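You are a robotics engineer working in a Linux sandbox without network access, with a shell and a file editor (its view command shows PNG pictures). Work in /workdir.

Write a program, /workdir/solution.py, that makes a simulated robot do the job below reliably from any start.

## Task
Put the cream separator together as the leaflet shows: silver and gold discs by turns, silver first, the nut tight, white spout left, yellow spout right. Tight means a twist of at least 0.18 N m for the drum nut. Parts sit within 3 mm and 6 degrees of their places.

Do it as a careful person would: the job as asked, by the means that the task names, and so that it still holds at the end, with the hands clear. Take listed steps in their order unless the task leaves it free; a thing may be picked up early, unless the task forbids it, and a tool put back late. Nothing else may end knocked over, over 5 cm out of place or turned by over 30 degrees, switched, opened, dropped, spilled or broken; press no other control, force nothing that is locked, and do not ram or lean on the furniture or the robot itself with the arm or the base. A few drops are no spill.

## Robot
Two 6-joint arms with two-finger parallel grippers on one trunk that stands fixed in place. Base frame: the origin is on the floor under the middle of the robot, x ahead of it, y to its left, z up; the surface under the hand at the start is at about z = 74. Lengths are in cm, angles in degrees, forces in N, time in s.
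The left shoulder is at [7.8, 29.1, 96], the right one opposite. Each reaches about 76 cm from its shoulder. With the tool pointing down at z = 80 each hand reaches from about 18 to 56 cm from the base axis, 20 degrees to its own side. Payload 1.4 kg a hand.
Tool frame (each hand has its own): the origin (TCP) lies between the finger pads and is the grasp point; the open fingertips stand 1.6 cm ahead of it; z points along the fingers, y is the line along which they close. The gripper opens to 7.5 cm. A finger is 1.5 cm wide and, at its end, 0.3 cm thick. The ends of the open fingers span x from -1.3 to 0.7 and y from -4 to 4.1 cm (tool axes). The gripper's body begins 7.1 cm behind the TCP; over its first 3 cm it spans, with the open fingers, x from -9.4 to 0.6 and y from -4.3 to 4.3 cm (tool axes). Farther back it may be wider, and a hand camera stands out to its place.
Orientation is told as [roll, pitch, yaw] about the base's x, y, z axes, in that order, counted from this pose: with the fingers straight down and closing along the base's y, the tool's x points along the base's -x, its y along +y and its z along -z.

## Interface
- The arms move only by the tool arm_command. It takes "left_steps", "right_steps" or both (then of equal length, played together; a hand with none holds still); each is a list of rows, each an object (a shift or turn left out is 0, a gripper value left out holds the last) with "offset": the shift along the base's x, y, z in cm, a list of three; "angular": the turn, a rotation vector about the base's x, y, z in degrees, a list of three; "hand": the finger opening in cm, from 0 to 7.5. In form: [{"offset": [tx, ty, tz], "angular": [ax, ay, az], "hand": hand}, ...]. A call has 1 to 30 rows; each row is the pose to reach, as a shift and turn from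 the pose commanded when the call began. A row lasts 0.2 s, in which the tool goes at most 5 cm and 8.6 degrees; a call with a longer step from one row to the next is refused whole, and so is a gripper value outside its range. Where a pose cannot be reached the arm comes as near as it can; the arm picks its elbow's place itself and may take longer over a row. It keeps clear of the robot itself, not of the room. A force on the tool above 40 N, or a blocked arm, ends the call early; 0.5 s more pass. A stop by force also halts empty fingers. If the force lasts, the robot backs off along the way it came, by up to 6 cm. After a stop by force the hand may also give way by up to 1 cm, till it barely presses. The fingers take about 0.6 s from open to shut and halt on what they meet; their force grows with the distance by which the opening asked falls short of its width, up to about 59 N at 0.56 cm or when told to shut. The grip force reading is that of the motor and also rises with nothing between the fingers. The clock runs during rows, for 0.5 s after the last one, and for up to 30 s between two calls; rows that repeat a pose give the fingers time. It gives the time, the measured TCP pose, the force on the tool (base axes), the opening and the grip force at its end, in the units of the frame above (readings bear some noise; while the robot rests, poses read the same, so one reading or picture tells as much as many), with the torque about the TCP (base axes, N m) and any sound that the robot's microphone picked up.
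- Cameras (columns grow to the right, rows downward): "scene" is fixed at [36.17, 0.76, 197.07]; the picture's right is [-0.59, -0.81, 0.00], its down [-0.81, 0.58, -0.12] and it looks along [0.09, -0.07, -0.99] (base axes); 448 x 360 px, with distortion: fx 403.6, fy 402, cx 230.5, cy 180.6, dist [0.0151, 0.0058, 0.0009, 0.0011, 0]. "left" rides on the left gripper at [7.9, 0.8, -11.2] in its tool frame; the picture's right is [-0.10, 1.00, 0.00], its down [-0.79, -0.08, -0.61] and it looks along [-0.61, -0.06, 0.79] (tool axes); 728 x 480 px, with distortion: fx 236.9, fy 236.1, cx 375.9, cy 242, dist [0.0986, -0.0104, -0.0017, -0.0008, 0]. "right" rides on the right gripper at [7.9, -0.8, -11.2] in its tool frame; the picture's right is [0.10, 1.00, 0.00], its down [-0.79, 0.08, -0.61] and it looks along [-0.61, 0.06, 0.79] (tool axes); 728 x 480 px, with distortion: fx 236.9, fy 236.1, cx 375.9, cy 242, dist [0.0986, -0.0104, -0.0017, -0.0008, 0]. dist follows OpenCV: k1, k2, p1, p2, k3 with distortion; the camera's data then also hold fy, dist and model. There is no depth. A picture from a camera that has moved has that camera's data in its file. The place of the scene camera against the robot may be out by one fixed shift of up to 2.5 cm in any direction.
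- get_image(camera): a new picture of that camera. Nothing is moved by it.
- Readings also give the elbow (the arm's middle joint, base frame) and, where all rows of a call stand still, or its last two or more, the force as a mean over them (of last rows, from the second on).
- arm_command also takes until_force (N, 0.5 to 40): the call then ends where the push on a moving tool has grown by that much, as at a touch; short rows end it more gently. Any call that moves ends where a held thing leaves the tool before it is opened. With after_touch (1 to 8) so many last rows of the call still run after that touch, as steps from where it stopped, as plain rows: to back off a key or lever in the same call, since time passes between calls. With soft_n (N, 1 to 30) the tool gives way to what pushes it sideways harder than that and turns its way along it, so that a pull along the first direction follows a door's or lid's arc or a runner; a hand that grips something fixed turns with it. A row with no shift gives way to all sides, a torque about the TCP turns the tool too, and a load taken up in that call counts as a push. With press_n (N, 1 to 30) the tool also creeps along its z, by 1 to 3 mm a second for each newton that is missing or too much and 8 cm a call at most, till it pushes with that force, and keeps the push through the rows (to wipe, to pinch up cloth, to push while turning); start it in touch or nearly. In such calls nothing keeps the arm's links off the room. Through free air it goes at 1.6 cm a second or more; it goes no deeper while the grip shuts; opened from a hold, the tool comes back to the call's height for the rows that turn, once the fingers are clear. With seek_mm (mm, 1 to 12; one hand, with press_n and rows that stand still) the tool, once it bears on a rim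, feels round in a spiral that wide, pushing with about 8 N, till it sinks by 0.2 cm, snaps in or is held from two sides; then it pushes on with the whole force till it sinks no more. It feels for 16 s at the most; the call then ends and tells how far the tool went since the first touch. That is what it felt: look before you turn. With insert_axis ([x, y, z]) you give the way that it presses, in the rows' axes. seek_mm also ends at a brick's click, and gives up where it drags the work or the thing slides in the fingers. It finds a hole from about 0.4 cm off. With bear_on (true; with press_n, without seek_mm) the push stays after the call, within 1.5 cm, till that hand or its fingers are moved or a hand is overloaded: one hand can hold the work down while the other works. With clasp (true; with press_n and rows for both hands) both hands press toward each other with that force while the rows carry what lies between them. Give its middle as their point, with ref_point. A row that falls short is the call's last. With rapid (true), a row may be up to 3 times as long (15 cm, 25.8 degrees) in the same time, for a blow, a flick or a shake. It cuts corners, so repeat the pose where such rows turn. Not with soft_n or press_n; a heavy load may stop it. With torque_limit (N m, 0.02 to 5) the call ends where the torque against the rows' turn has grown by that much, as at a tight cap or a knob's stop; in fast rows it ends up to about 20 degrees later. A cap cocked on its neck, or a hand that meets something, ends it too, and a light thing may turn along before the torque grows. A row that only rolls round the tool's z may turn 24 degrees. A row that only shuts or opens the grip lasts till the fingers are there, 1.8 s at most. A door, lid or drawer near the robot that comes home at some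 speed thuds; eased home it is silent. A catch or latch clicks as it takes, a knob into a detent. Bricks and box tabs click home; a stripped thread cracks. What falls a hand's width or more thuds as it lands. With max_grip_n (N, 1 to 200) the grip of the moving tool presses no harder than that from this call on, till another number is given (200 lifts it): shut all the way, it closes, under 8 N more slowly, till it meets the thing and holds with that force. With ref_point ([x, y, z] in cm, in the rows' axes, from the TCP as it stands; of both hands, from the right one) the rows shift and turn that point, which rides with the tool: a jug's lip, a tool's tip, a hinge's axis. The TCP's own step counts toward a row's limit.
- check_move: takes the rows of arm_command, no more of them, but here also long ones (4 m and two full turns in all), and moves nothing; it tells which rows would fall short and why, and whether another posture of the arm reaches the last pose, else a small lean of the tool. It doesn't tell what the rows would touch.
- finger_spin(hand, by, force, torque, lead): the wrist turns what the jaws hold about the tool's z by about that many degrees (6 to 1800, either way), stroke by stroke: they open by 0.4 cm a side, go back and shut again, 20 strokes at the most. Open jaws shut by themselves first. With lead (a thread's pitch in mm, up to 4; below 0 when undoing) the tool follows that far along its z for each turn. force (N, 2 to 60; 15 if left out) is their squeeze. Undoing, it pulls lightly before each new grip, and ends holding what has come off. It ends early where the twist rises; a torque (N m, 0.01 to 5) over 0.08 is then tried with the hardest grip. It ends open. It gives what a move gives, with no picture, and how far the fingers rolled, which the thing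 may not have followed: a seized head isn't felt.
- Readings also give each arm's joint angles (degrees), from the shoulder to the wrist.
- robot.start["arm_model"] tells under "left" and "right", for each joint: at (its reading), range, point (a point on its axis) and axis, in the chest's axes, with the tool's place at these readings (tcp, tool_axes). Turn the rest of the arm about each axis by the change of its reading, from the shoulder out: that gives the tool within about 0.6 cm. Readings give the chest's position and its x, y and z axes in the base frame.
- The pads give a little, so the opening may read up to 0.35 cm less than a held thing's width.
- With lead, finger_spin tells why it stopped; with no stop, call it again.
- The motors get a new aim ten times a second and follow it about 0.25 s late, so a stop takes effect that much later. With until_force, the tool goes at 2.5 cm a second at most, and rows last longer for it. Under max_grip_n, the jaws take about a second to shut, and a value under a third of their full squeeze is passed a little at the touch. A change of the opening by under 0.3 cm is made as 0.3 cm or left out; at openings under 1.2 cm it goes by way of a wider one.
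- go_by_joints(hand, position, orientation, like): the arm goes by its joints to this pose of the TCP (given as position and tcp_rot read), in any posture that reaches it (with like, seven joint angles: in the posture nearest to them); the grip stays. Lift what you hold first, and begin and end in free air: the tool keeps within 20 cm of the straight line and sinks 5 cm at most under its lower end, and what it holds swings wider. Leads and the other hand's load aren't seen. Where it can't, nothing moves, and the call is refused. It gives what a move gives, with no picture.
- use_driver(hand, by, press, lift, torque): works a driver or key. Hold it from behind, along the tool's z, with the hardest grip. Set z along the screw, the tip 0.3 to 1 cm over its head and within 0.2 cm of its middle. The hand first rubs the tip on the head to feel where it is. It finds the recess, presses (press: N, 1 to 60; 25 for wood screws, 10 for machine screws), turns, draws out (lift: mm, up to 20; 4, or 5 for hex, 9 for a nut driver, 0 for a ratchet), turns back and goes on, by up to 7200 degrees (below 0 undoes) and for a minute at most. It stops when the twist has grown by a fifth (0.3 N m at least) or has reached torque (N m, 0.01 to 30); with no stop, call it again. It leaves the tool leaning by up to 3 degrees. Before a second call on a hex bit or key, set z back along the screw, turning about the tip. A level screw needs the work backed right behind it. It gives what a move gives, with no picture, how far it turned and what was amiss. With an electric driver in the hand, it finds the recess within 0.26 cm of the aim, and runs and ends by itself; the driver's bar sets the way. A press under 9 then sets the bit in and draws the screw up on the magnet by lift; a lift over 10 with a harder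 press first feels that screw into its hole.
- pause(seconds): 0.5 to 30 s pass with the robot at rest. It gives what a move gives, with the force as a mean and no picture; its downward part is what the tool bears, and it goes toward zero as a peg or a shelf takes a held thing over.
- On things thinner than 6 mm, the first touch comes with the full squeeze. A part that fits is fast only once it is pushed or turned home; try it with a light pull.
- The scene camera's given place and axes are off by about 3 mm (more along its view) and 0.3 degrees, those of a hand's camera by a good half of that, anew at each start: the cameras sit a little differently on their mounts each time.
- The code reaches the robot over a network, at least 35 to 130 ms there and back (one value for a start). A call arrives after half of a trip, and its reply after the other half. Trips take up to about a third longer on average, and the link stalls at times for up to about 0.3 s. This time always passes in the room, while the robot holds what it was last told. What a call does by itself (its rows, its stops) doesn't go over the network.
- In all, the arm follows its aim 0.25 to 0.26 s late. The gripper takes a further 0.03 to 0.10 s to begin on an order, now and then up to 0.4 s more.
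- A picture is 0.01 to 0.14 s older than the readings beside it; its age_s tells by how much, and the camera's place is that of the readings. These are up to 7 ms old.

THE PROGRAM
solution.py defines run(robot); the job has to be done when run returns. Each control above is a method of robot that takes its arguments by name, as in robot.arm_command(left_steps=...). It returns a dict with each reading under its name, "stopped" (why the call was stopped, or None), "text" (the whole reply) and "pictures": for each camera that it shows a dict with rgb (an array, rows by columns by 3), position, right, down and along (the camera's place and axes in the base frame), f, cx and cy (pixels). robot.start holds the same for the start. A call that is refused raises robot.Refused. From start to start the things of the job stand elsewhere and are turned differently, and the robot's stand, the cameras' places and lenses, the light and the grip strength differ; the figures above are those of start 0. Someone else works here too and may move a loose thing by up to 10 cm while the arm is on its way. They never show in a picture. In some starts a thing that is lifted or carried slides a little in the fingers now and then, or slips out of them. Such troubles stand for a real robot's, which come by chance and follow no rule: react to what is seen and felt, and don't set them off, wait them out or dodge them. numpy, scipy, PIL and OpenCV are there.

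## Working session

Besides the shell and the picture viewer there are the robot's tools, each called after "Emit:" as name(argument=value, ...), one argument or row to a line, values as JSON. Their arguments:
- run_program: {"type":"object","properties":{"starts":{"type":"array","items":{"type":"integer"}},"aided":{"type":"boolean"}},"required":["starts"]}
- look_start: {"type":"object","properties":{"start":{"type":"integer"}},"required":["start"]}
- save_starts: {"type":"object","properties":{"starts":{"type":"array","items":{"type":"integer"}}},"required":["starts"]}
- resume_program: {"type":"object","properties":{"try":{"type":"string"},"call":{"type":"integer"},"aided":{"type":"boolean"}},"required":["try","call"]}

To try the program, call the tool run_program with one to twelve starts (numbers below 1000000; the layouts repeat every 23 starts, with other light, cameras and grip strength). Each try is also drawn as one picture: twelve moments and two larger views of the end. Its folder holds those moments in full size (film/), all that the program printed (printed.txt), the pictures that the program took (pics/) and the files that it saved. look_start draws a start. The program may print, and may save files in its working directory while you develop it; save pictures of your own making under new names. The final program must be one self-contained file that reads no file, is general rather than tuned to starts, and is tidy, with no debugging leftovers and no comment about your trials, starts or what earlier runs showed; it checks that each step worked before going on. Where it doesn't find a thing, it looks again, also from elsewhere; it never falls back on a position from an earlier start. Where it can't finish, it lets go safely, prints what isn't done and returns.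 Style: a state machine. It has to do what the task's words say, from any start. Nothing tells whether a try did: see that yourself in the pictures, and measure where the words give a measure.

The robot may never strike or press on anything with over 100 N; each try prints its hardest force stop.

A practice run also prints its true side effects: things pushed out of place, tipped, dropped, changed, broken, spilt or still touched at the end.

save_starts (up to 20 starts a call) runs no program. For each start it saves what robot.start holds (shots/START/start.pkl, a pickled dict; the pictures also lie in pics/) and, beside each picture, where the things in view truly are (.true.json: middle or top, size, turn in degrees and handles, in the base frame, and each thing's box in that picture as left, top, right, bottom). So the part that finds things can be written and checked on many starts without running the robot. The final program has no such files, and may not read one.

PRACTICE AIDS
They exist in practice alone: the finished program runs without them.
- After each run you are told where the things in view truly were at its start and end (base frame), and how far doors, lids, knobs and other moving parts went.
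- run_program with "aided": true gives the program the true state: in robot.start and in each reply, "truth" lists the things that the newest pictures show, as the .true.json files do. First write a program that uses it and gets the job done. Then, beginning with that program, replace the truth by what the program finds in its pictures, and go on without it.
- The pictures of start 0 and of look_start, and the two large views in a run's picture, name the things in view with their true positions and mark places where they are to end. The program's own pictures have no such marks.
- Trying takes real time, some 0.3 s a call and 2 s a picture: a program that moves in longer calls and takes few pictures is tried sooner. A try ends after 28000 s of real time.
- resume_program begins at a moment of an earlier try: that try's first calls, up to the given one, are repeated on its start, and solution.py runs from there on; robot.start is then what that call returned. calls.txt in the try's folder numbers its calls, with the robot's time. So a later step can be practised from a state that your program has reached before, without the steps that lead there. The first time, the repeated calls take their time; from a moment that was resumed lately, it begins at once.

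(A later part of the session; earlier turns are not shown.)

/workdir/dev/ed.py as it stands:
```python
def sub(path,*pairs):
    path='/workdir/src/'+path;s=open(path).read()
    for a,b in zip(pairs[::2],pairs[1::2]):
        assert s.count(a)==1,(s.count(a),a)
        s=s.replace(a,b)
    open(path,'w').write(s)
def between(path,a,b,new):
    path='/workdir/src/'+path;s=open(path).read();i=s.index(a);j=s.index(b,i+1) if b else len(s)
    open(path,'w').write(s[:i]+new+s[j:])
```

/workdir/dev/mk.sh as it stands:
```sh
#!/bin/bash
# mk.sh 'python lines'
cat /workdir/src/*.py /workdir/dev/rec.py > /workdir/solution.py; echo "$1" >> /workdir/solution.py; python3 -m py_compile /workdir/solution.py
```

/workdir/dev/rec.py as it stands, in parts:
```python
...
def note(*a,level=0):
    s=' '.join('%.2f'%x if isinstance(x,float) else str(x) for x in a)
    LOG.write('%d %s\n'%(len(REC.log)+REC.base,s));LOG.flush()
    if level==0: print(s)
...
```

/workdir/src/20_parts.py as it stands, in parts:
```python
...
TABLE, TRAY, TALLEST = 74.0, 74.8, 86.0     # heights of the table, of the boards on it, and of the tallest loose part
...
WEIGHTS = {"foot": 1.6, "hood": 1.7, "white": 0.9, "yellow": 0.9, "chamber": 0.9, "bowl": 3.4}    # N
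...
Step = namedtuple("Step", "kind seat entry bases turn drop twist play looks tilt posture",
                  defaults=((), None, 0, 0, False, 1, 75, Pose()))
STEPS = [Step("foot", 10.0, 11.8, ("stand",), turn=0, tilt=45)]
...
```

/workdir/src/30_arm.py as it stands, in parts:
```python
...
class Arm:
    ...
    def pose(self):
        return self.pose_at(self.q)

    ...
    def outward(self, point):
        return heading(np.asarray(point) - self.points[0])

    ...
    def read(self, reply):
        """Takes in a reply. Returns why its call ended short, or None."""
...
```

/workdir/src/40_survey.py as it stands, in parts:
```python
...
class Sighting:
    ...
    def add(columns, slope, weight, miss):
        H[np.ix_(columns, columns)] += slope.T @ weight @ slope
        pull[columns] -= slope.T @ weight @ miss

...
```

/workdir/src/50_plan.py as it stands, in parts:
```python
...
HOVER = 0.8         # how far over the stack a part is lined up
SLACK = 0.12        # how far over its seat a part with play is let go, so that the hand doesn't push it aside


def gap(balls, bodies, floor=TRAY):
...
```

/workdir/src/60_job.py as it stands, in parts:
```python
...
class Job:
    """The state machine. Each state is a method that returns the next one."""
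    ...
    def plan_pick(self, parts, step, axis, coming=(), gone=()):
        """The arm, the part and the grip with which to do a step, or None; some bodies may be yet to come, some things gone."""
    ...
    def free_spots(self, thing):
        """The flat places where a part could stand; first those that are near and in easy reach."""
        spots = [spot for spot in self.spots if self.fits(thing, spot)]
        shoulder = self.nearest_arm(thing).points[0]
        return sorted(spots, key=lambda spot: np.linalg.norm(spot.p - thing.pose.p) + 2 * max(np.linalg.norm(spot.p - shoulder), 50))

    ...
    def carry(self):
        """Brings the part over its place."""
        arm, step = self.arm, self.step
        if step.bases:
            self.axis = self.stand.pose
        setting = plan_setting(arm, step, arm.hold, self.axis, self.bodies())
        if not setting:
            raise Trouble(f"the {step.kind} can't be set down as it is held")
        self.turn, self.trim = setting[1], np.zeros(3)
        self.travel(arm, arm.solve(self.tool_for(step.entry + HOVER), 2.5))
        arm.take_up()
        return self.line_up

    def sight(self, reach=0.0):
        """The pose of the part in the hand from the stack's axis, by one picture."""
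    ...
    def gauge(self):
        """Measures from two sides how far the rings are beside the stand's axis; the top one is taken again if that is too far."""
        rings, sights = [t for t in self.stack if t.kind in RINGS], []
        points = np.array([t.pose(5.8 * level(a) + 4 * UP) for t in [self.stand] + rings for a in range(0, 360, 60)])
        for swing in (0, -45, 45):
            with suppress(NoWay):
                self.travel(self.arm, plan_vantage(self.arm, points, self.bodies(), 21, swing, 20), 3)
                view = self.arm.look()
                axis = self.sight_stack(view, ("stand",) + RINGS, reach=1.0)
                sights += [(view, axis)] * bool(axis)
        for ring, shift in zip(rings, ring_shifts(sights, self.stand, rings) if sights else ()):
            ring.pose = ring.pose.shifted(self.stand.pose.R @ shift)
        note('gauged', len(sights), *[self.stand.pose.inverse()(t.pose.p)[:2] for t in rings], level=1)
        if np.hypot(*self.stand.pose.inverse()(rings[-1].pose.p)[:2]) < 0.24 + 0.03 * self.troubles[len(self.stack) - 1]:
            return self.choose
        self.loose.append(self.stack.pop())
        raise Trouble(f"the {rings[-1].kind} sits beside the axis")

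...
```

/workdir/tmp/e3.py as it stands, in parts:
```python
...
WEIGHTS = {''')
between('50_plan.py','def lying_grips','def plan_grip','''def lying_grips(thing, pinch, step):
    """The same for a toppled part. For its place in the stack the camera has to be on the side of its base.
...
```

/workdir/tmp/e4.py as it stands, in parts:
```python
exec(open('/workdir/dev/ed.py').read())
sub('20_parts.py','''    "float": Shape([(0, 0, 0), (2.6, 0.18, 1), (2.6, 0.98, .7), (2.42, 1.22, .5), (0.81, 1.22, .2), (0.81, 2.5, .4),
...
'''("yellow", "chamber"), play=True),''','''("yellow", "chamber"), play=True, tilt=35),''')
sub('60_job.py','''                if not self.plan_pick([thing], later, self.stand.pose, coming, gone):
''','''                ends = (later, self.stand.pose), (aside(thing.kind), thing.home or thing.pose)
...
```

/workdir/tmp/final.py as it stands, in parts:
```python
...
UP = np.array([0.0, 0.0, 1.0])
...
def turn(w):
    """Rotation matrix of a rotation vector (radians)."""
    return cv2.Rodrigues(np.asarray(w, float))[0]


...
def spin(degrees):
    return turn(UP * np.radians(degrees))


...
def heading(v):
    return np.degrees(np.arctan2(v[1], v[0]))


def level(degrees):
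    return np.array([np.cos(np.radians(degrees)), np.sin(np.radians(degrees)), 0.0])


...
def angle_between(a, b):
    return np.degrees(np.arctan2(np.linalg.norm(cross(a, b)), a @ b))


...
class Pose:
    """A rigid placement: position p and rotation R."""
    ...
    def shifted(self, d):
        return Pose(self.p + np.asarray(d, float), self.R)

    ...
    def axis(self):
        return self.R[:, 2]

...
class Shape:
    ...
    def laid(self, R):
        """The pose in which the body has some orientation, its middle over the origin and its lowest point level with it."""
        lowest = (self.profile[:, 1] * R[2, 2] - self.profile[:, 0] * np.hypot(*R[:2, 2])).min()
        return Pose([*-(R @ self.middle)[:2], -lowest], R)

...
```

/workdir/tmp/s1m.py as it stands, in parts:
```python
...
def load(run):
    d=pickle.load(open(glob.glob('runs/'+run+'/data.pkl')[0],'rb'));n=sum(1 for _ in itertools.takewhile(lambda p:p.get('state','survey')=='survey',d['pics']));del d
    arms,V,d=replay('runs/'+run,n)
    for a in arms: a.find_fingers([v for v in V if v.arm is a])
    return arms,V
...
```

```bash
cd /workdir; for r in runs/059_*; do echo "$(basename $r)"; grep "gauged\|placed white\|placed yellow\|placed float\|placed chamber\|placed bowl" $r/log.txt | cut -d' ' -f2- | sed 's/  */ /g; s/lean.*//' | tr '\n' ';' ; echo; done; ls runs/059_start165; head -c 600 runs/059_start165/calls.txt
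```

```text
059_start163
placed white [-0. -0. -0.13] ;placed white [-0.03 0.03 -0.11] ;placed yellow [-0.02 0.07 -0.01] ;placed yellow [ 0.1 0.06 -0.22] ;placed chamber [-0.03 -0.07 -0.05] ;gauged 3 [-0.05 0.03] [-0.03 -0.05] [-0.02 -0.1 ];placed float [-0.08 0.05 0.02] ;placed bowl [-0.08 -0.12 -0.01] ;gauged 3 [-0.05 0.01] [-0.02 -0.07] [-0.05 -0.02] [-0.08 -0.09];
059_start164
placed white [-0.02 0.01 -0.06] ;placed white [-0.03 0.01 -0.05] ;placed yellow [ 0.02 -0.04 -0. ] ;placed yellow [ 0.05 -0.04 -0.13] ;placed chamber [ 0.02 -0.01 -0.02] ;gauged 3 [-0.05 -0.09] [-0.04 -0.14] [-0.01 -0.1 ];placed float [0.03 0.02 0.04] ;placed bowl [-0.03 -0.09 0.12] ;gauged 3 [-0.05 -0.09] [-0.05 -0.13] [-0.03 -0.08] [0.01 0.01];
059_start165
placed white [ 0.1 0.09 -0.06] ;placed white [ 0.04 0.08 -0.01] ;placed yellow [ 0.14 0.02 -0.02] ;placed yellow [ 0.08 -0. -0.03] ;placed chamber [ 0.02 0.04 -0.04] ;gauged 3 [0.07 0.05] [ 0.12 -0.02] [0.04 0.04];placed float [ 0.02 -0.02 -0.05] ;placed bowl [0.06 0.08 0. ] ;gauged 3 [0.07 0.03] [0.12 0.01] [0.1 0.09] [0.08 0.23];placed bowl [-0.04 0.13 0.13] ;gauged 3 [0.06 0.08] [0.01 0.11] [-0.04 0.13] [-0.12 0.25];placed bowl [ 0.05 0.14 -0.19] ;gauged 3 [0.03 0.1 ] [-0. 0.14] [-0.01 0.17] [-0.03 0.2 ];
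059_start166
placed white [-0.06 0.01 -0.1 ] ;placed white [-0.03 -0.04 -0.15] ;placed white [ 0.13 0.02 -0.1 ] ;placed white [ 0.11 0.01 -0.11] ;placed yellow [0.02 0.01 0.01] ;placed yellow [ 0.14 -0.05 -0.23] ;placed chamber [ 0.1 0.01 -0.14] ;gauged 3 [ 0.09 -0.05] [ 0.01 -0.05] [ 0.01 -0.12];placed float [-0.04 0.07 -0.04] ;placed bowl [-0.04 -0.07 0.03] ;gauged 3 [ 0.03 -0.05] [0.04 0.06] [0.02 0.12] [0.04 0.22];
059_start167
placed white [ 0.09 0.01 -0.07] ;placed white [ 0.05 -0. -0.05] ;placed yellow [0.14 0.05 0.01] ;placed yellow [ 0.12 0.02 -0.14] ;placed chamber [0.02 0.03 0.1 ] ;gauged 3 [ 0.03 -0.05] [0.05 0.01] [0.01 0.07];placed float [-0.07 0.04 -0.05] ;placed bowl [ 0.12 0.05 -0.18] ;gauged 3 [0.07 0.05] [0.07 0.05] [ 0.07 -0. ] [ 0.08 -0.01];
059_start168
placed white [ 0.09 0.03 -0.08] ;placed white [ 0.03 0.02 -0.07] ;placed yellow [-0. 0.07 0.04] ;placed yellow [ 0.12 0.03 -0.18] ;placed chamber [ 0.01 0.04 -0.02] ;gauged 3 [ 0.06 -0.03] [0.02 0.01] [0.01 0.03];placed float [ 0.01 0. -0.1 ] ;placed bowl [ 0.09 -0.05 -0.06] ;gauged 3 [ 0.07 -0. ] [0.13 0.04] [ 0.16 -0.01] [0.2 0.01];
059_start169
placed white [-0.1 -0.07 -0.07] ;placed white [-0.14 -0.05 -0.06] ;placed yellow [ 0.05 -0.01 0.07] ;placed yellow [-0.02 -0.03 -0.07] ;placed chamber [ 0.07 0.04 -0.13] ;gauged 3 [-0.12 -0.11] [-0.01 -0.1 ] [-0.02 -0.01];placed float [ 0.06 -0.04 -0.03] ;placed bowl [0.13 0.02 0.01] ;gauged 3 [-0.1 -0.09] [-0.02 -0.06] [ 0. -0.03] [0.17 0.05];
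059_start170
placed white [ 0.1 -0.02 -0.12] ;placed white [ 0.11 0.01 -0.25] ;placed yellow [ 0.17 0.06 -0.07] ;placed yellow [ 0.17 0. -0.13] ;placed chamber [0.04 0.02 0.04] ;gauged 3 [ 0.05 -0.06] [ 0.07 -0.03] [ 0.01 -0.02];placed float [-0.05 0.01 0.02] ;placed bowl [ 0.07 -0.09 -0.01] ;gauged 3 [ 0.03 -0.04] [0.04 0.01] [ 0. -0.01] [0.07 0. ];
059_start171
placed white [ 0.03 -0.01 -0.02] ;placed yellow [ 0.09 0.08 -0.05] ;placed yellow [ 0.14 0.05 -0.13] ;placed chamber [0.02 0.05 0.04] ;gauged 3 [ 0.04 -0.07] [ 0.06 -0.02] [0.04 0.05];placed float [-0.09 -0.02 0.04] ;placed bowl [-0. -0.08 0.04] ;gauged 3 [ 0.05 -0.05] [0.05 0.01] [0.03 0.05] [ 0.02 -0.03];
059_start172
placed white [-0.04 0.05 -0.03] ;placed yellow [0.04 0.01 0.04] ;placed yellow [ 0.08 0. -0.15] ;placed chamber [ 0.07 0.1 -0.07] ;gauged 3 [-0.03 -0.01] [0.02 0.02] [0.06 0.12];placed float [-0.03 0.05 0.04] ;placed bowl [-0. 0.09 0.02] ;gauged 3 [-0.03 0. ] [0. 0.02] [0.03 0.1 ] [0.03 0.14];
059_start173
placed white [ 0.07 0.11 -0.08] ;placed white [ 0.05 0.1 -0.08] ;placed yellow [0.08 0.01 0.08] ;placed yellow [ 0.16 0. -0.19] ;placed chamber [ 0.07 -0.01 -0.04] ;gauged 3 [0.05 0.05] [ 0.09 -0.01] [ 0.04 -0.02];placed float [-0.06 0.07 0.1 ] ;placed bowl [ 0.15 0.17 -0.07] ;gauged 3 [0.04 0.07] [ 0.1 -0.01] [0.09 0.05] [0.13 0.16];
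059_start174
placed white [-0. 0.07 -0.04] ;placed yellow [ 0.05 0.03 -0.03] ;placed yellow [ 0.07 0.01 -0.12] ;placed chamber [-0.03 0.08 -0.03] ;gauged 3 [-0.01 0.04] [-0. 0.04] [-0.01 0.07];placed float [ 0.03 0.08 -0.07] ;placed bowl [-0.06 -0.01 -0.01] ;gauged 3 [-0.03 0.05] [0.04 0.07] [-0.05 0.04] [-0.07 -0.04];
calls.txt
data.pkl
film
film.png
log.txt
pics
printed.txt
rgb.bin
solution.py
1 3.0 s arm_command
2 8.8 s arm_command
3 8.8 s get_image
4 11.6 s arm_command
5 11.7 s get_image
6 14.7 s arm_command
7 14.7 s get_image
8 17.9 s arm_command
9 18.0 s get_image
10 20.6 s arm_command
11 20.7 s get_image
12 24.5 s arm_command
13 24.5 s get_image
14 27.1 s arm_command
15 27.1 s get_image
16 29.9 s arm_command
17 30.0 s get_image
18 32.0 s arm_command
19 32.0 s get_image
20 34.2 s arm_command
21 34.2 s get_image
22 40.1 s arm_command
23 40.1 s get_image
24 42.5 s arm_command
25 42.5 s get_image
26 45.9 s arm_command
27 46.0 s get_image
28 48.0 s arm_command
29 48.0 s get_image
30
```

```bash
cd /workdir; export OMP_NUM_THREADS=1 OPENBLAS_NUM_THREADS=1; cat > tmp/t21.py <<'E'
import sys;sys.path.insert(0,'/workdir/dev')
from lib import *
import re
for run in sorted(glob.glob('/workdir/runs/059_*')+glob.glob('/workdir/runs/060_*')):
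    L=open(run+'/log.txt').read().split('\n');d=None
    for j,l in enumerate(L):
        if ' gauged' in l and l.count('[')==4:
            G=np.array([x.split() for x in re.findall(r'\[(.*?)\]',l)],float)
            k=max(i for i in range(j) if 'lowered bowl' in L[i]);n=int(L[k].split()[0])
            k0=max(i for i in range(j) if ' gauged' in L[i]);G0=np.array([x.split() for x in re.findall(r'\[(.*?)\]',L[k0])],float)
            d=d or pickle.load(open(run+'/data.pkl','rb'))
            p=[p for p in d['pics'] if p['call']==n][0];tool=Pose(*p['tool']);st=[t for t in p['things'] if t[0]=='stand'][0]
            hd=heading(tool.p-st[1]);cnt=sum('lowered bowl' in L[i] for i in range(k0,j))
            seen=np.array(re.findall(r'\[(.*?)\]',L[k])[0].split(),float);F=re.findall(r'\[(.*?)\]',L[k])[1]
            rot=lambda v:(spin(-hd)@np.r_[v[:2],0])[:2]
            # tool shift over the release
            r0=d['log'][n-2][2];r1=d['log'][n+1][2]
            print(run[-3:],'grip az %4.0f tilt %.0f n%d'%(hd,angle_between(-UP,tool.axis),cnt),'seen',rot(seen),'%.2f'%seen[2],'gauge',rot(G[3]),'chamber',rot(G0[2]),'->',rot(G[2]),'tool',rot(np.array(r1['right_position'])-r0['right_position']),'%.2f'%(r1['right_position'][2]-r0['right_position'][2]),F)
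E
python3 tmp/t21.py
```

```text
163 grip az  -72 tilt 25 n1 seen [-0.04  0.02] 0.25 gauge [ 0.06 -0.1 ] chamber [ 0.09 -0.05] -> [ 0.   -0.05] tool [-0.12  0.08] 0.16  0.8  0.5 -0.3
164 grip az  149 tilt 25 n1 seen [0.02 0.01] 0.12 gauge [-0.   -0.01] chamber [-0.04  0.09] -> [-0.02  0.08] tool [-0.13 -0.14] 0.19  0.9  1.5 -0.5
165 grip az  139 tilt 35 n4 seen [ 0.04 -0.12] 0.09 gauge [ 0.09 -0.23] chamber [-0.   -0.06] -> [-0.02 -0.13] tool [-0.22 -0.27] 0.33 -0.4 -1.3 -2.6
165 grip az  135 tilt 31 n4 seen [ 0.01 -0.01] 0.25 gauge [ 0.26 -0.09] chamber [-0.01 -0.13] -> [ 0.12 -0.06] tool [-0.18 -0.09] 0.11  0.2  0.6 -1.7
165 grip az  135 tilt 35 n2 seen [0.06 0.1 ] 0.26 gauge [ 0.16 -0.12] chamber [ 0.12 -0.06] -> [ 0.13 -0.11] tool [-0.09 -0.12] 0.17  0.3  0.1 -3. 
166 grip az  138 tilt 34 n1 seen [-0.06 -0.02] 0.26 gauge [ 0.12 -0.19] chamber [-0.09  0.08] -> [ 0.06 -0.1 ] tool [-0.08 -0.19] 0.32  1.   0.4 -0.5
167 grip az  144 tilt 23 n1 seen [ 0.   -0.07] 0.22 gauge [-0.07 -0.04] chamber [ 0.03 -0.06] -> [-0.06 -0.04] tool [-0.18 -0.09] 0.10  0.   1.1 -0.9
168 grip az  137 tilt 25 n2 seen [-0.05 -0.09] 0.19 gauge [-0.14 -0.14] chamber [ 0.01 -0.03] -> [-0.12 -0.1 ] tool [-0.16 -0.23] 0.25  0.7  0.1 -1.5
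169 grip az  -64 tilt 25 n1 seen [ 0.06 -0.06] 0.11 gauge [0.03 0.17] chamber [ 0.   -0.02] -> [ 0.03 -0.01] tool [-0.1   0.16] 0.12  0.7 -0.4 -1.3
170 grip az  146 tilt 29 n1 seen [-0.01  0.11] 0.24 gauge [-0.06 -0.04] chamber [-0.02  0.01] -> [-0.01  0.01] tool [-0.15 -0.1 ] 0.04  0.7  0.7 -0.6
171 grip az  146 tilt 31 n1 seen [-0.06  0.  ] 0.13 gauge [-0.03  0.01] chamber [-0.   -0.06] -> [ 0.   -0.06] tool [-0.09  0.03] 0.14  0.2  0.  -1.9
172 grip az  143 tilt 25 n2 seen [-0.02 -0.09] 0.17 gauge [ 0.06 -0.13] chamber [ 0.02 -0.13] -> [ 0.04 -0.1 ] tool [-0.15 -0.12] 0.13 -1.  -1.4 -3.2
173 grip az  -63 tilt 25 n1 seen [-0.01  0.02] 0.08 gauge [-0.08  0.19] chamber [0.04 0.03] -> [-0.   0.1] tool [-0.12  0.13] 0.20 1.9 1.  0.1
174 grip az  131 tilt 25 n3 seen [ 0.03 -0.03] 0.24 gauge [0.02 0.08] chamber [ 0.06 -0.04] -> [0.06 0.01] tool [-0.02 -0.18] 0.34 -0.6 -0.4 -2.4
176 grip az  137 tilt 20 n2 seen [ 0.05 -0.04] 0.15 gauge [-0.07 -0.05] chamber [ 0.14 -0.06] -> [ 0.02 -0.16] tool [-0.02 -0.05] 0.13  0.3 -0.3 -1.9
178 grip az  -61 tilt 31 n2 seen [0.1  0.04] 0.22 gauge [-0.03  0.17] chamber [0.01 0.  ] -> [-0.07  0.16] tool [-0.14  0.16] 0.20 -0.1 -0.9 -2.7
180 grip az  144 tilt 25 n1 seen [ 0.06 -0.  ] 0.14 gauge [ 0.04 -0.07] chamber [0.03 0.02] -> [ 0.03 -0.01] tool [-0.14 -0.11] 0.11  0.5  1.6 -0.8
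182 grip az  141 tilt 26 n1 seen [ 0.03 -0.09] 0.27 gauge [ 0.03 -0.23] chamber [-0.05 -0.04] -> [-0.01 -0.07] tool [-0.15 -0.15] 0.15  2.3  1.5 -1.3
186 grip az  131 tilt 35 n3 seen [-0.04 -0.02] 0.21 gauge [-0.01  0.02] chamber [0.04 0.07] -> [0.01 0.01] tool [-0.1  -0.14] 0.30  0.   0.  -1.1
```

```bash
cd /workdir; export OMP_NUM_THREADS=1 OPENBLAS_NUM_THREADS=1; python3 - <<'E'
exec(open('dev/ed.py').read())
sub('50_plan.py','''so that the hand doesn't push it aside
''','''so that the hand doesn't push it aside
SPRING = 0.035      # how far the hand takes a part outward as it lets it go, for each N of its weight
''')
sub('60_job.py','''        arm, step = self.arm, self.step
        for tries_left in reversed(range(4 if step.play else 1)):
            seen = self.sight()
''','''        arm, step = self.arm, self.step
        middle = -SPRING * WEIGHTS.get(step.kind, 0) * level(arm.outward(self.axis.p) - self.axis.yaw)
        self.trim = self.trim + middle
        for tries_left in reversed(range(4 if step.play else 1)):
            seen = self.sight().shifted(-middle)
''','< 0.24 + 0.03 * self.troubles','< 0.21 + 0.03 * self.troubles')
E
cat > dev/stage2.py <<'E'
PLANS={}
def LATE(j,n):
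    global RNG
    RNG=RNG or np.random.default_rng(int(abs(sum(REC.start['left_position']))*1000+abs(sum(REC.start['left_joint angles']))*10))
    h=len(j.stack)
    if h not in PLANS: PLANS[h]=RNG.random()<(0.04 if 1<h<11 else 0.3),int(RNG.integers(2,10))
    go,back=PLANS[h]
    if go and j.state.__name__=='carry' and 8<n<=30: return max(n-2-back,2)
    if go and j.state.__name__=='carry' and n>30: return 27
STOP=lambda j: j.troubles[len(j.stack)]>=5
_choose=Job.choose
def choose(self):
    h=len(self.stack)
    if h==9 and not self.lost and not self.floor and (h,'staged') not in SEEN:
            step=STEPS[h-1];parts=[t for t in self.loose if t.kind==step.kind]
            SEEN.add((h,'staged'))
            for t in parts:
                spots=[Pose([*(t.pose.p+5.5*level(a))[:2],TRAY]) for a in (225,135,45)]+self.free_spots(t)[:2]
                for spot in spots:
                    self.step,self.axis=Step(t.kind,0,6,drop=6,tilt=180,posture=t.shape.laid(turn(np.radians(100)*level(0)))),spot
                    self.plan=self.plan_pick([t],self.step._replace(drop=5),spot)
                    if self.plan: note('STAGE',t.kind,spot.p);return self.pick
    return _choose(self)
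Job.choose=choose
E
dev/mk.sh "$(cat dev/stage2.py)"; rm -f runs/060_*/ck_[2-9]??.pkl.x
```

```text
(no output)
```

Emit:
run_program(
  starts=[191,192,193,194,195,196,197,198],
)

```text
start 191: the program ran to its end; ended at 1331 s after 678 calls; force stops 0; side effects: none; picture: runs/062_start191/film.png
truly, at the start (base frame, cm): cream separator stand middle [53.7, -2.1, 79.9], turned -12.0 degrees; drum foot middle [31.0, 15.8, 79.4], turned -24.0 degrees; silver cone disc middle [46.0, 37.9, 76.9], turned -91.0 degrees; gold cone disc middle [37.4, 46.8, 76.9], turned -91.0 degrees; silver cone disc middle [62.6, 18.4, 76.9], turned -91.0 degrees; gold cone disc middle [54.7, 37.8, 76.9], turned -91.0 degrees; silver cone disc middle [54.8, 46.5, 76.9], turned -91.0 degrees; gold cone disc middle [45.9, 29.2, 76.9], turned -91.0 degrees; silver cone disc middle [62.7, 27.4, 76.9], turned -91.0 degrees; gold cone disc middle [46.1, 46.6, 76.9], turned -91.0 degrees; silver cone disc middle [54.6, 29.1, 76.9], turned -91.0 degrees; blue neck disc middle [37.2, 29.4, 76.2], turned -91.0 degrees; drum hood middle [51.6, 18.6, 78.4], turned -91.0 degrees; white milk spout middle [38.3, -45.6, 77.6], turned -2.0 degrees; yellow cream spout middle [49.1, -27.8, 77.1], turned -91.0 degrees; float chamber middle [69.1, -25.9, 76.8], turned -75.0 degrees
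truly, at the end (base frame, cm): cream separator stand middle [40.5, -8.2, 79.9], turned -91.0 degrees; drum foot middle [37.6, -8.1, 88.8], turned -1.0 degrees; silver cone disc middle [37.6, -8.1, 85.9], turned -154.0 degrees; gold cone disc middle [37.6, -8.1, 86.3], turned -174.0 degrees; silver cone disc middle [37.6, -8.1, 89.1], turned -114.0 degrees; gold cone disc middle [37.6, -8.1, 88.7], turned -94.0 degrees; silver cone disc middle [37.6, -8.1, 87.5], turned -165.0 degrees; gold cone disc middle [37.6, -8.1, 87.1], turned -144.0 degrees; silver cone disc middle [37.6, -8.1, 88.3], turned -145.0 degrees; gold cone disc middle [37.6, -8.1, 87.9], turned -164.0 degrees; silver cone disc middle [37.6, -8.1, 86.7], turned -144.0 degrees; blue neck disc middle [47.9, 0.8, 75.8], turned 144.0 degrees; drum hood middle [51.6, 18.6, 78.4], turned -91.0 degrees; white milk spout middle [38.3, -45.6, 77.6], turned -2.0 degrees; yellow cream spout middle [49.1, -27.8, 77.1], turned -91.0 degrees; float chamber middle [69.1, -25.9, 76.8], turned -75.0 degrees
stand at [37.5  -8.05 73.76] -1.40 goal [37.5 -8. ] strokes 6
STAGE gold [53.25 -5.26 74.04]
check_aside: the gold has come to rest elsewhere
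refound gold [45.71 -7.62 75.51] [ 0.28 -0.09  0.96] from [53.98 -5.68 76.84] m 0.56
pick: the gold doesn't show in the hand
try_again: the right arm was stopped: stopped in row 6 (right hand): the held thing left the tool; the commanded pose is now the measured one
refound gold [49.01 -5.49 74.05] [ 0.04 -0.    1.  ] from [46.91 -7.06 82.23] m 0.64
DROP neck carry row 18 of 25
carry: the left arm was stopped on its way: practice drop in row 18
refound neck [48.67 -0.04 76.55] [-0.68  0.49 -0.55] from [40.18 -5.26 98.82] m 0.68
choose: the neck can't be gripped where it was seen
refound neck [48.8   0.14 76.43] [-0.68  0.49 -0.55] from [48.8  -0.05 76.2 ] m 0.76
choose: the neck can't be gripped where it was seen
refound neck [49.05  0.   76.55] [-0.68  0.51 -0.53] from [48.91  0.01 76.5 ] m 0.71
choose: the neck can't be gripped where it was seen
refound neck [48.93 -0.03 76.71] [-0.68  0.5  -0.54] from [48.93  0.08 76.47] m 0.74
choose: the neck can't be gripped where it was seen
calls 678 pics 181 cpu 371 MB 298

start 192: the program ran to its end; ended at 843 s after 461 calls; force stops 0; side effects: none; picture: runs/062_start192/film.png
truly, at the start (base frame, cm): cream separator stand middle [53.0, -6.9, 79.9], turned 27.0 degrees; drum foot middle [35.2, 10.3, 79.6], turned -48.0 degrees; silver cone disc middle [47.4, 33.4, 76.9], turned -89.0 degrees; gold cone disc middle [38.5, 41.9, 76.9], turned -89.0 degrees; silver cone disc middle [64.6, 14.4, 76.9], turned -89.0 degrees; gold cone disc middle [56.1, 33.5, 76.9], turned -89.0 degrees; silver cone disc middle [55.9, 42.2, 76.9], turned -89.0 degrees; gold cone disc middle [47.6, 24.7, 76.9], turned -89.0 degrees; silver cone disc middle [64.4, 23.4, 76.9], turned -89.0 degrees; gold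 cone disc middle [47.2, 42.1, 76.9], turned -89.0 degrees; silver cone disc middle [56.3, 24.8, 76.9], turned -89.0 degrees; blue neck disc middle [37.3, 21.8, 76.2], turned 132.0 degrees; drum hood middle [47.4, 13.4, 78.4], turned -144.0 degrees; white milk spout middle [37.9, -55.0, 77.6], turned 48.0 degrees; yellow cream spout middle [49.6, -32.7, 77.1], turned -89.0 degrees; float chamber middle [68.7, -30.7, 76.8], turned -152.0 degrees
truly, at the end (base frame, cm): cream separator stand middle [41.2, -8.6, 79.9], turned -90.0 degrees; drum foot middle [38.2, -8.6, 88.8], turned -90.0 degrees; silver cone disc middle [64.6, 14.4, 76.9], turned -89.0 degrees; gold cone disc middle [52.6, 28.7, 75.6], turned 70.0 degrees; silver cone disc middle [38.2, -8.7, 88.3], turned -132.0 degrees; blue neck disc middle [37.3, 21.8, 76.2], turned 132.0 degrees; drum hood middle [47.4, 13.4, 78.4], turned -144.0 degrees; white milk spout middle [37.9, -55.0, 77.6], turned 48.0 degrees; yellow cream spout middle [49.6, -32.7, 77.1], turned -89.0 degrees; float chamber middle [68.7, -30.7, 76.8], turned -152.0 degrees; red float middle [36.5, -27.7, 76.1], turned -89.0 degrees; milk tank middle [63.0, -57.0, 79.0], turned -86.0 degrees; milk stopper middle [38.2, -35.6, 80.2], turned -89.0 degrees; drum nut middle [40.4, 31.4, 75.5], turned -103.0 degrees; disc drying board middle [51.3, 27.6, 76.1], turned -89.0 degrees; spout drying board middle [51.4, -41.3, 75.6], turned -89.0 degrees
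stand at [38.09 -8.49 74.42] 0.44 goal [37. -9.] strokes 4
STAGE gold [51.84 29.81 74.8 ]
check_aside: the gold has come to rest elsewhere
refound gold [51.73 25.82 76.44] [-0.   -0.02 -1.  ] from [51.98 30.63 77.6 ] m 0.74
search: the gold doesn't show from nearby
refound gold [52.2  28.74 76.35] [ 0.01 -0.01 -1.  ] from [51.73 25.82 76.44] m 0.73
choose: the gold can't be gripped where it was seen
refound gold [52.11 28.86 76.55] [-0.01 -0.02 -1.  ] from [52.   28.78 76.47] m 0.75
choose: the gold can't be gripped where it was seen
refound gold [52.18 28.81 76.39] [ 0.  0. -1.] from [52.01 28.79 76.51] m 0.75
choose: the gold can't be gripped where it was seen
calls 461 pics 115 cpu 241 MB 271

start 193: the program ran to its end; ended at 926 s after 468 calls; force stops 0; side effects: none; picture: runs/062_start193/film.png
truly, at the start (base frame, cm): cream separator stand middle [52.1, -11.9, 79.9], turned 1.0 degrees; drum foot middle [30.1, 11.3, 79.6], turned -46.0 degrees; silver cone disc middle [41.1, 32.6, 76.9], turned -89.0 degrees; gold cone disc middle [32.3, 41.3, 76.9], turned -89.0 degrees; silver cone disc middle [58.1, 13.5, 76.9], turned -89.0 degrees; gold cone disc middle [49.8, 32.7, 76.9], turned -89.0 degrees; silver cone disc middle [49.7, 41.4, 76.9], turned -89.0 degrees; gold cone disc middle [41.2, 23.9, 76.9], turned -89.0 degrees; silver cone disc middle [58.0, 22.5, 76.9], turned -89.0 degrees; gold cone disc middle [41.0, 41.3, 76.9], turned -89.0 degrees; silver cone disc middle [49.9, 24.0, 76.9], turned -89.0 degrees; blue neck disc middle [32.5, 23.9, 76.2], turned -89.0 degrees; drum hood middle [47.6, 16.5, 78.4], turned -1.0 degrees; white milk spout middle [31.3, -53.7, 77.6], turned -93.0 degrees; yellow cream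 spout middle [45.5, -37.4, 77.1], turned -90.0 degrees; float chamber middle [65.2, -36.8, 76.8], turned 92.0 degrees
truly, at the end (base frame, cm): cream separator stand middle [35.4, -8.1, 79.9], turned -89.0 degrees; drum foot middle [32.4, -8.2, 88.8], turned -88.0 degrees; silver cone disc middle [58.1, 13.5, 76.9], turned -89.0 degrees; gold cone disc middle [45.6, 25.6, 75.6], turned 84.0 degrees; silver cone disc middle [32.4, -8.2, 88.3], turned -138.0 degrees; blue neck disc middle [32.5, 23.9, 76.2], turned -89.0 degrees; drum hood middle [47.6, 16.5, 78.4], turned -1.0 degrees; white milk spout middle [31.3, -53.7, 77.6], turned -93.0 degrees; yellow cream spout middle [45.5, -37.4, 77.1], turned -90.0 degrees; float chamber middle [65.2, -36.8, 76.8], turned 92.0 degrees; red float middle [32.5, -32.0, 76.1], turned -90.0 degrees; milk tank middle [61.7, -60.8, 79.0], turned 130.0 degrees; milk stopper middle [34.0, -40.0, 80.2], turned -90.0 degrees; drum nut middle [31.2, 31.8, 75.5], turned -54.0 degrees; disc drying board middle [45.0, 26.9, 76.1], turned -89.0 degrees; spout drying board middle [47.0, -46.0, 75.6], turned -90.0 degrees
stand at [32.46 -7.79 74.49] 1.03 goal [34.  -7.5] strokes 4
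DROP foot carry row 16 of 21
carry: the left arm was stopped on its way: practice drop in row 16
refound foot [32.39 -7.91 84.49] [ 0.   -0.01  1.  ] from [33.06 -8.66 93.54] m 0.80
STAGE gold [45.61 29.15 74.8 ]
check_aside: the gold has come to rest elsewhere
refound gold [45.35 25.9  76.51] [ 0.01 -0.01 -1.  ] from [45.76 29.97 77.6 ] m 0.76
choose: the gold can't be gripped where it was seen
refound gold [45.34 25.95 76.62] [ 0. -0. -1.] from [45.14 25.96 76.62] m 0.74
choose: the gold can't be gripped where it was seen
refound gold [45.31 25.87 76.55] [ 0.01 -0.   -1.  ] from [45.13 25.91 76.59] m 0.75
choose: the gold can't be gripped where it was seen
refound gold [45.33 25.89 76.53] [ 0.01  0.   -1.  ] from [45.11 25.93 76.61] m 0.76
choose: the gold can't be gripped where it was seen
calls 468 pics 119 cpu 392 MB 270

start 194: the program ran to its end; ended at 1266 s after 661 calls; force stops 0; side effects: none; picture: runs/062_start194/film.png
truly, at the start (base frame, cm): cream separator stand middle [54.4, 1.9, 79.9], turned -78.0 degrees; drum foot middle [36.9, 17.8, 79.6], turned 138.0 degrees; silver cone disc middle [42.1, 41.8, 76.9], turned -92.0 degrees; gold cone disc middle [33.7, 50.7, 76.9], turned -92.0 degrees; silver cone disc middle [58.4, 22.0, 76.9], turned -92.0 degrees; gold cone disc middle [50.8, 41.5, 76.9], turned -92.0 degrees; silver cone disc middle [51.0, 50.2, 76.9], turned -92.0 degrees; gold cone disc middle [41.9, 33.1, 76.9], turned -92.0 degrees; silver cone disc middle [58.6, 31.0, 76.9], turned -92.0 degrees; gold cone disc middle [42.4, 50.5, 76.9], turned -92.0 degrees; silver cone disc middle [50.6, 32.8, 76.9], turned -92.0 degrees; blue neck disc middle [32.3, 31.4, 76.2], turned -88.0 degrees; drum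 hood middle [49.4, 20.6, 78.4], turned 59.0 degrees; white milk spout middle [32.3, -45.2, 77.6], turned -89.0 degrees; yellow cream spout middle [44.1, -28.2, 77.1], turned -89.0 degrees; float chamber middle [65.0, -26.6, 76.8], turned 62.0 degrees
truly, at the end (base frame, cm): cream separator stand middle [37.6, -7.1, 79.9], turned -90.0 degrees; drum foot middle [34.6, -7.1, 88.8], turned 91.0 degrees; silver cone disc middle [34.6, -7.1, 85.9], turned -164.0 degrees; gold cone disc middle [34.7, -7.0, 88.7], turned -155.0 degrees; silver cone disc middle [58.4, 22.0, 76.9], turned -92.0 degrees; gold cone disc middle [34.6, -7.1, 87.9], turned -154.0 degrees; silver cone disc middle [34.6, -7.1, 87.5], turned -165.0 degrees; gold cone disc middle [34.6, -7.0, 86.3], turned -144.0 degrees; silver cone disc middle [34.6, -7.0, 88.3], turned -144.0 degrees; gold cone disc middle [34.6, -7.1, 87.1], turned -175.0 degrees; silver cone disc middle [34.6, -7.0, 86.7], turned -144.0 degrees; blue neck disc middle [32.3, 31.4, 76.2], turned -88.0 degrees; drum hood middle [49.4, 20.6, 78.4], turned 59.0 degrees; white milk spout middle [32.3, -45.2, 77.6], turned -89.0 degrees; yellow cream spout middle [44.1, -28.2, 77.1], turned -89.0 degrees; float chamber middle [65.0, -26.6, 76.8], turned 62.0 degrees
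stand at [34.47 -7.14 74.2 ] 0.72 goal [34. -7.] strokes 6
DROP gold carry row 27 of 42
carry: the left arm was stopped on its way: practice drop in row 27
refound gold [47.9  11.86 73.86] [0.01 0.   1.  ] from [46.78  9.22 96.  ] m 0.77
lower: the left arm was stopped: stopped in row 3 (left hand): the held thing left the tool; the commanded pose is now the measured one
refound gold [33.8  -6.92 86.74] [-0.68  0.25 -0.69] from [34.58 -7.38 89.65] m 0.44
search: the gold doesn't show from nearby
refound gold [33.58 -6.8  86.24] [ 0.63 -0.26  0.73] from [33.8  -6.92 86.74] m 0.44
pick: the gold isn't where it was
search: the gold wasn't found
search: the gold wasn't found
calls 661 pics 191 cpu 528 MB 310

start 195: the program ran to its end; ended at 2264 s after 1299 calls; force stops 0; side effects: none; picture: runs/062_start195/film.png
truly, at the start (base frame, cm): cream separator stand middle [55.8, -5.4, 79.9], turned 79.0 degrees; drum foot middle [40.5, 10.8, 79.6], turned 55.0 degrees; silver cone disc middle [47.9, 35.4, 76.9], turned -84.0 degrees; gold cone disc middle [38.3, 43.1, 76.9], turned -84.0 degrees; silver cone disc middle [66.7, 18.0, 76.9], turned -84.0 degrees; gold cone disc middle [56.6, 36.3, 76.9], turned -84.0 degrees; silver cone disc middle [55.6, 45.0, 76.9], turned -84.0 degrees; gold cone disc middle [48.9, 26.8, 76.9], turned -84.0 degrees; silver cone disc middle [65.7, 27.0, 76.9], turned -84.0 degrees; gold cone disc middle [47.0, 44.1, 76.9], turned -84.0 degrees; silver cone disc middle [57.5, 27.7, 76.9], turned -84.0 degrees; blue neck disc middle [40.1, 28.4, 76.2], turned -149.0 degrees; drum hood middle [50.7, 16.0, 78.4], turned -38.0 degrees; white milk spout middle [46.6, -55.6, 77.6], turned 85.0 degrees;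 yellow cream spout middle [50.7, -33.5, 77.1], turned -92.0 degrees; float chamber middle [69.0, -28.0, 76.8], turned -144.0 degrees
truly, at the end (base frame, cm): cream separator stand middle [40.9, -9.5, 79.9], turned -92.0 degrees; white milk spout middle [38.3, -5.6, 87.8], turned -95.0 degrees; yellow cream spout middle [37.3, -13.2, 92.2], turned -100.0 degrees; milk tank middle [38.1, -9.3, 101.3], turned 70.0 degrees; milk stopper middle [38.1, -9.4, 103.5], turned 121.0 degrees; spout drying board middle [51.8, -42.3, 75.6], turned -92.0 degrees; disc drying board middle [52.3, 30.0, 76.1], turned -84.0 degrees
stand at [37.8  -9.2  74.21] -0.64 goal [37. -9.] strokes 6
DROP gold carry row 27 of 37
carry: the left arm was stopped on its way: practice drop in row 27
refound gold [45.71  0.65 74.22] [ 0. -0.  1.] from [43.56 -2.77 99.3 ] m 0.75
DROP neck carry row 17 of 28
carry: the left arm was stopped on its way: practice drop in row 17
refound neck [44.72  1.84 74.31] [-0.   -0.01  1.  ] from [43.84 -1.2  97.09] m 0.80
DROP hood carry row 17 of 22
carry: the left arm was stopped on its way: practice drop in row 17
refound hood [37.72 -9.56 86.93] [0.06 0.1  0.99] from [ 38.1   -9.62 100.1 ] m 0.80
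lower: the left arm was stopped: stopped in row 1 (left hand): the held thing left the tool; the commanded pose is now the measured one
refound nut [39.96 28.34 74.98] [0.03 0.03 1.  ] from [39.75 28.53 76.55] m 0.72
tight 18 strokes, free 0.04, twist 0.46, h 18.20
DROP white carry row 27 of 49
carry: the right arm was stopped on its way: practice drop in row 27
refound white [ 50.34 -23.4   77.33] [-0.05  0.57  0.82] from [ 45.8  -20.29  93.59] m 0.78
DROP bowl carry row 27 of 33
carry: the right arm was stopped on its way: practice drop in row 27
refound bowl [ 49.72 -33.58  74.73] [ 0.01 -0.01  1.  ] from [ 37.07  -9.7  107.38] m 0.64
The cream separator is put together.
calls 1299 pics 313 cpu 522 MB 312

start 196: the program ran to its end; ended at 1338 s after 758 calls; force stops 0; side effects: none; picture: runs/062_start196/film.png
truly, at the start (base frame, cm): cream separator stand middle [53.9, -6.2, 79.9], turned -118.0 degrees; drum foot middle [36.7, 12.4, 79.6], turned -151.0 degrees; silver cone disc middle [45.8, 36.5, 76.9], turned -87.0 degrees; gold cone disc middle [36.6, 44.7, 76.9], turned -87.0 degrees; silver cone disc middle [63.8, 18.3, 76.9], turned -87.0 degrees; gold cone disc middle [54.5, 37.1, 76.9], turned -87.0 degrees; silver cone disc middle [54.0, 45.7, 76.9], turned -87.0 degrees; gold cone disc middle [46.4, 27.8, 76.9], turned -87.0 degrees; silver cone disc middle [63.2, 27.3, 76.9], turned -87.0 degrees; gold cone disc middle [45.3, 45.2, 76.9], turned -87.0 degrees; silver cone disc middle [55.1, 28.4, 76.9], turned -87.0 degrees; blue neck disc middle [32.7, 24.9, 76.1], turned -171.0 degrees; drum hood middle [52.8, 17.6, 78.4], turned -87.0 degrees; white milk spout middle [39.5, -50.3, 77.6], turned -90.0 degrees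; yellow cream spout middle [51.5, -33.5, 77.1], turned -90.0 degrees; float chamber middle [69.8, -28.1, 76.8], turned 174.0 degrees
truly, at the end (base frame, cm): cream separator stand middle [41.0, -8.1, 79.9], turned -88.0 degrees; drum foot middle [38.0, -8.1, 88.8], turned -178.0 degrees; drum hood middle [38.0, -8.2, 88.6], turned -125.0 degrees; white milk spout middle [39.5, -50.3, 77.6], turned -90.0 degrees; yellow cream spout middle [51.5, -33.5, 77.1], turned -90.0 degrees; float chamber middle [69.8, -28.1, 76.8], turned 174.0 degrees; red float middle [40.3, -27.5, 76.1], turned -121.0 degrees; milk tank middle [74.7, -51.0, 78.9], turned -96.0 degrees; milk stopper middle [40.0, -36.2, 80.2], turned -90.0 degrees; drum nut middle [76.9, 7.8, 75.5], turned -2.0 degrees; spout drying board middle [53.0, -42.2, 75.6], turned -90.0 degrees; disc drying board middle [50.0, 31.0, 76.1], turned -86.0 degrees
stand at [37.73 -7.94 74.17] 1.98 goal [37. -9.] strokes 3
DROP nut carry row 27 of 31
carry: the left arm was stopped on its way: practice drop in row 27
search: the nut wasn't found
search: the nut wasn't found
search: the nut wasn't found
search: the nut wasn't found
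calls 758 pics 233 cpu 398 MB 305

start 197: the program ran to its end; ended at 906 s after 522 calls; force stops 0; side effects: none; picture: runs/062_start197/film.png
truly, at the start (base frame, cm): cream separator stand middle [52.0, -7.1, 79.9], turned -179.0 degrees; drum foot middle [41.6, 14.4, 79.6], turned 82.0 degrees; silver cone disc middle [45.7, 33.8, 76.9], turned -90.0 degrees; gold cone disc middle [37.0, 42.5, 76.9], turned -90.0 degrees; silver cone disc middle [62.5, 14.5, 76.9], turned -90.0 degrees; gold cone disc middle [54.4, 33.8, 76.9], turned -90.0 degrees; silver cone disc middle [54.4, 42.5, 76.9], turned -90.0 degrees; gold cone disc middle [45.7, 25.1, 76.9], turned -90.0 degrees; silver cone disc middle [62.5, 23.5, 76.9], turned -90.0 degrees; gold cone disc middle [45.7, 42.5, 76.9], turned -90.0 degrees; silver cone disc middle [54.4, 25.1, 76.9], turned -90.0 degrees; blue neck disc middle [31.1, 24.1, 76.0], turned 89.0 degrees; drum hood middle [52.9, 10.9, 78.4], turned -103.0 degrees; white milk spout middle [39.6, -54.7, 77.6], turned 83.0 degrees; yellow cream spout middle [49.5, -33.2, 77.1], turned -91.0 degrees; float chamber middle [71.7, -38.5, 76.7], turned -98.0 degrees
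truly, at the end (base frame, cm): 
stand at [38.21 -8.76 74.07] 2.31 goal [37.5 -9. ] strokes 4
DROP neck carry row 17 of 25
carry: the left arm was stopped on its way: practice drop in row 17
refound neck [43.63  0.93 76.14] [ 0.84  0.17 -0.51] from [39.95 -5.85 99.84] m 0.49
search: the neck doesn't show from nearby
refound neck [43.53  1.1  76.8 ] [0.04 0.01 1.  ] from [43.63  0.93 76.14] m 0.47
pick: the fingers shut to 0.0 cm on the neck
pick: the fingers shut to 0.0 cm on the neck
pick: the neck isn't where it was
calls 522 pics 126 cpu 245 MB 269

start 198: the program ran to its end; ended at 2183 s after 1156 calls; force stops 0; side effects: none; picture: runs/062_start198/film.png
truly, at the start (base frame, cm): cream separator stand middle [53.9, 0.1, 79.9], turned -63.0 degrees; drum foot middle [27.7, 17.3, 79.6], turned 143.0 degrees; silver cone disc middle [40.7, 38.8, 76.9], turned -90.0 degrees; gold cone disc middle [32.0, 47.5, 76.9], turned -90.0 degrees; silver cone disc middle [57.5, 19.5, 76.9], turned -90.0 degrees; gold cone disc middle [49.4, 38.8, 76.9], turned -90.0 degrees; silver cone disc middle [49.4, 47.5, 76.9], turned -90.0 degrees; gold cone disc middle [40.7, 30.1, 76.9], turned -90.0 degrees; silver cone disc middle [57.5, 28.5, 76.9], turned -90.0 degrees; gold cone disc middle [40.7, 47.5, 76.9], turned -90.0 degrees; silver cone disc middle [49.4, 30.1, 76.9], turned -90.0 degrees; blue neck disc middle [27.6, 30.7, 76.2], turned -18.0 degrees; drum hood middle [47.9, 18.5, 78.4], turned -157.0 degrees; white milk spout middle [34.9, -44.0, 77.6], turned -90.0 degrees; yellow cream spout middle [50.5, -27.1, 77.1], turned -87.0 degrees; float chamber middle [66.8, -28.0, 76.8], turned 167.0 degrees
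truly, at the end (base frame, cm): cream separator stand middle [37.1, -5.6, 79.9], turned -89.0 degrees; drum foot middle [34.1, -5.7, 88.8], turned 86.0 degrees; drum hood middle [34.1, -5.7, 88.6], turned 165.0 degrees; white milk spout middle [33.9, -1.9, 87.8], turned -88.0 degrees; yellow cream spout middle [34.3, -9.5, 92.2], turned -87.0 degrees; float chamber middle [54.6, -5.5, 76.6], turned -44.0 degrees; red float middle [52.6, -1.7, 75.3], turned 50.0 degrees; milk tank middle [58.4, -49.5, 79.0], turned 177.0 degrees; milk stopper middle [35.4, -29.9, 80.2], turned -90.0 degrees; drum nut middle [34.1, -5.7, 92.9], turned 105.0 degrees; spout drying board middle [48.4, -35.9, 75.6], turned -90.0 degrees; disc drying board middle [44.5, 33.0, 76.1], turned -90.0 degrees; separator leaflet middle [88.0, 7.2, 87.3], turned -95.0 degrees
stand at [34.06 -5.31 74.13] 1.17 goal [34.  -5.5] strokes 6
DROP nut carry row 25 of 30
carry: the left arm was stopped on its way: practice drop in row 25
refound nut [43.44 23.52 74.78] [0.04 0.03 1.  ] from [ 34.24  -5.54 100.84] m 0.72
tight 18 strokes, free 0.05, twist 0.44, h 18.20
DROP chamber carry row 23 of 30
carry: the right arm was stopped on its way: practice drop in row 23
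search: the chamber wasn't found
search: the chamber wasn't found
search: the chamber wasn't found
search: the chamber wasn't found
calls 1156 pics 319 cpu 662 MB 309
```

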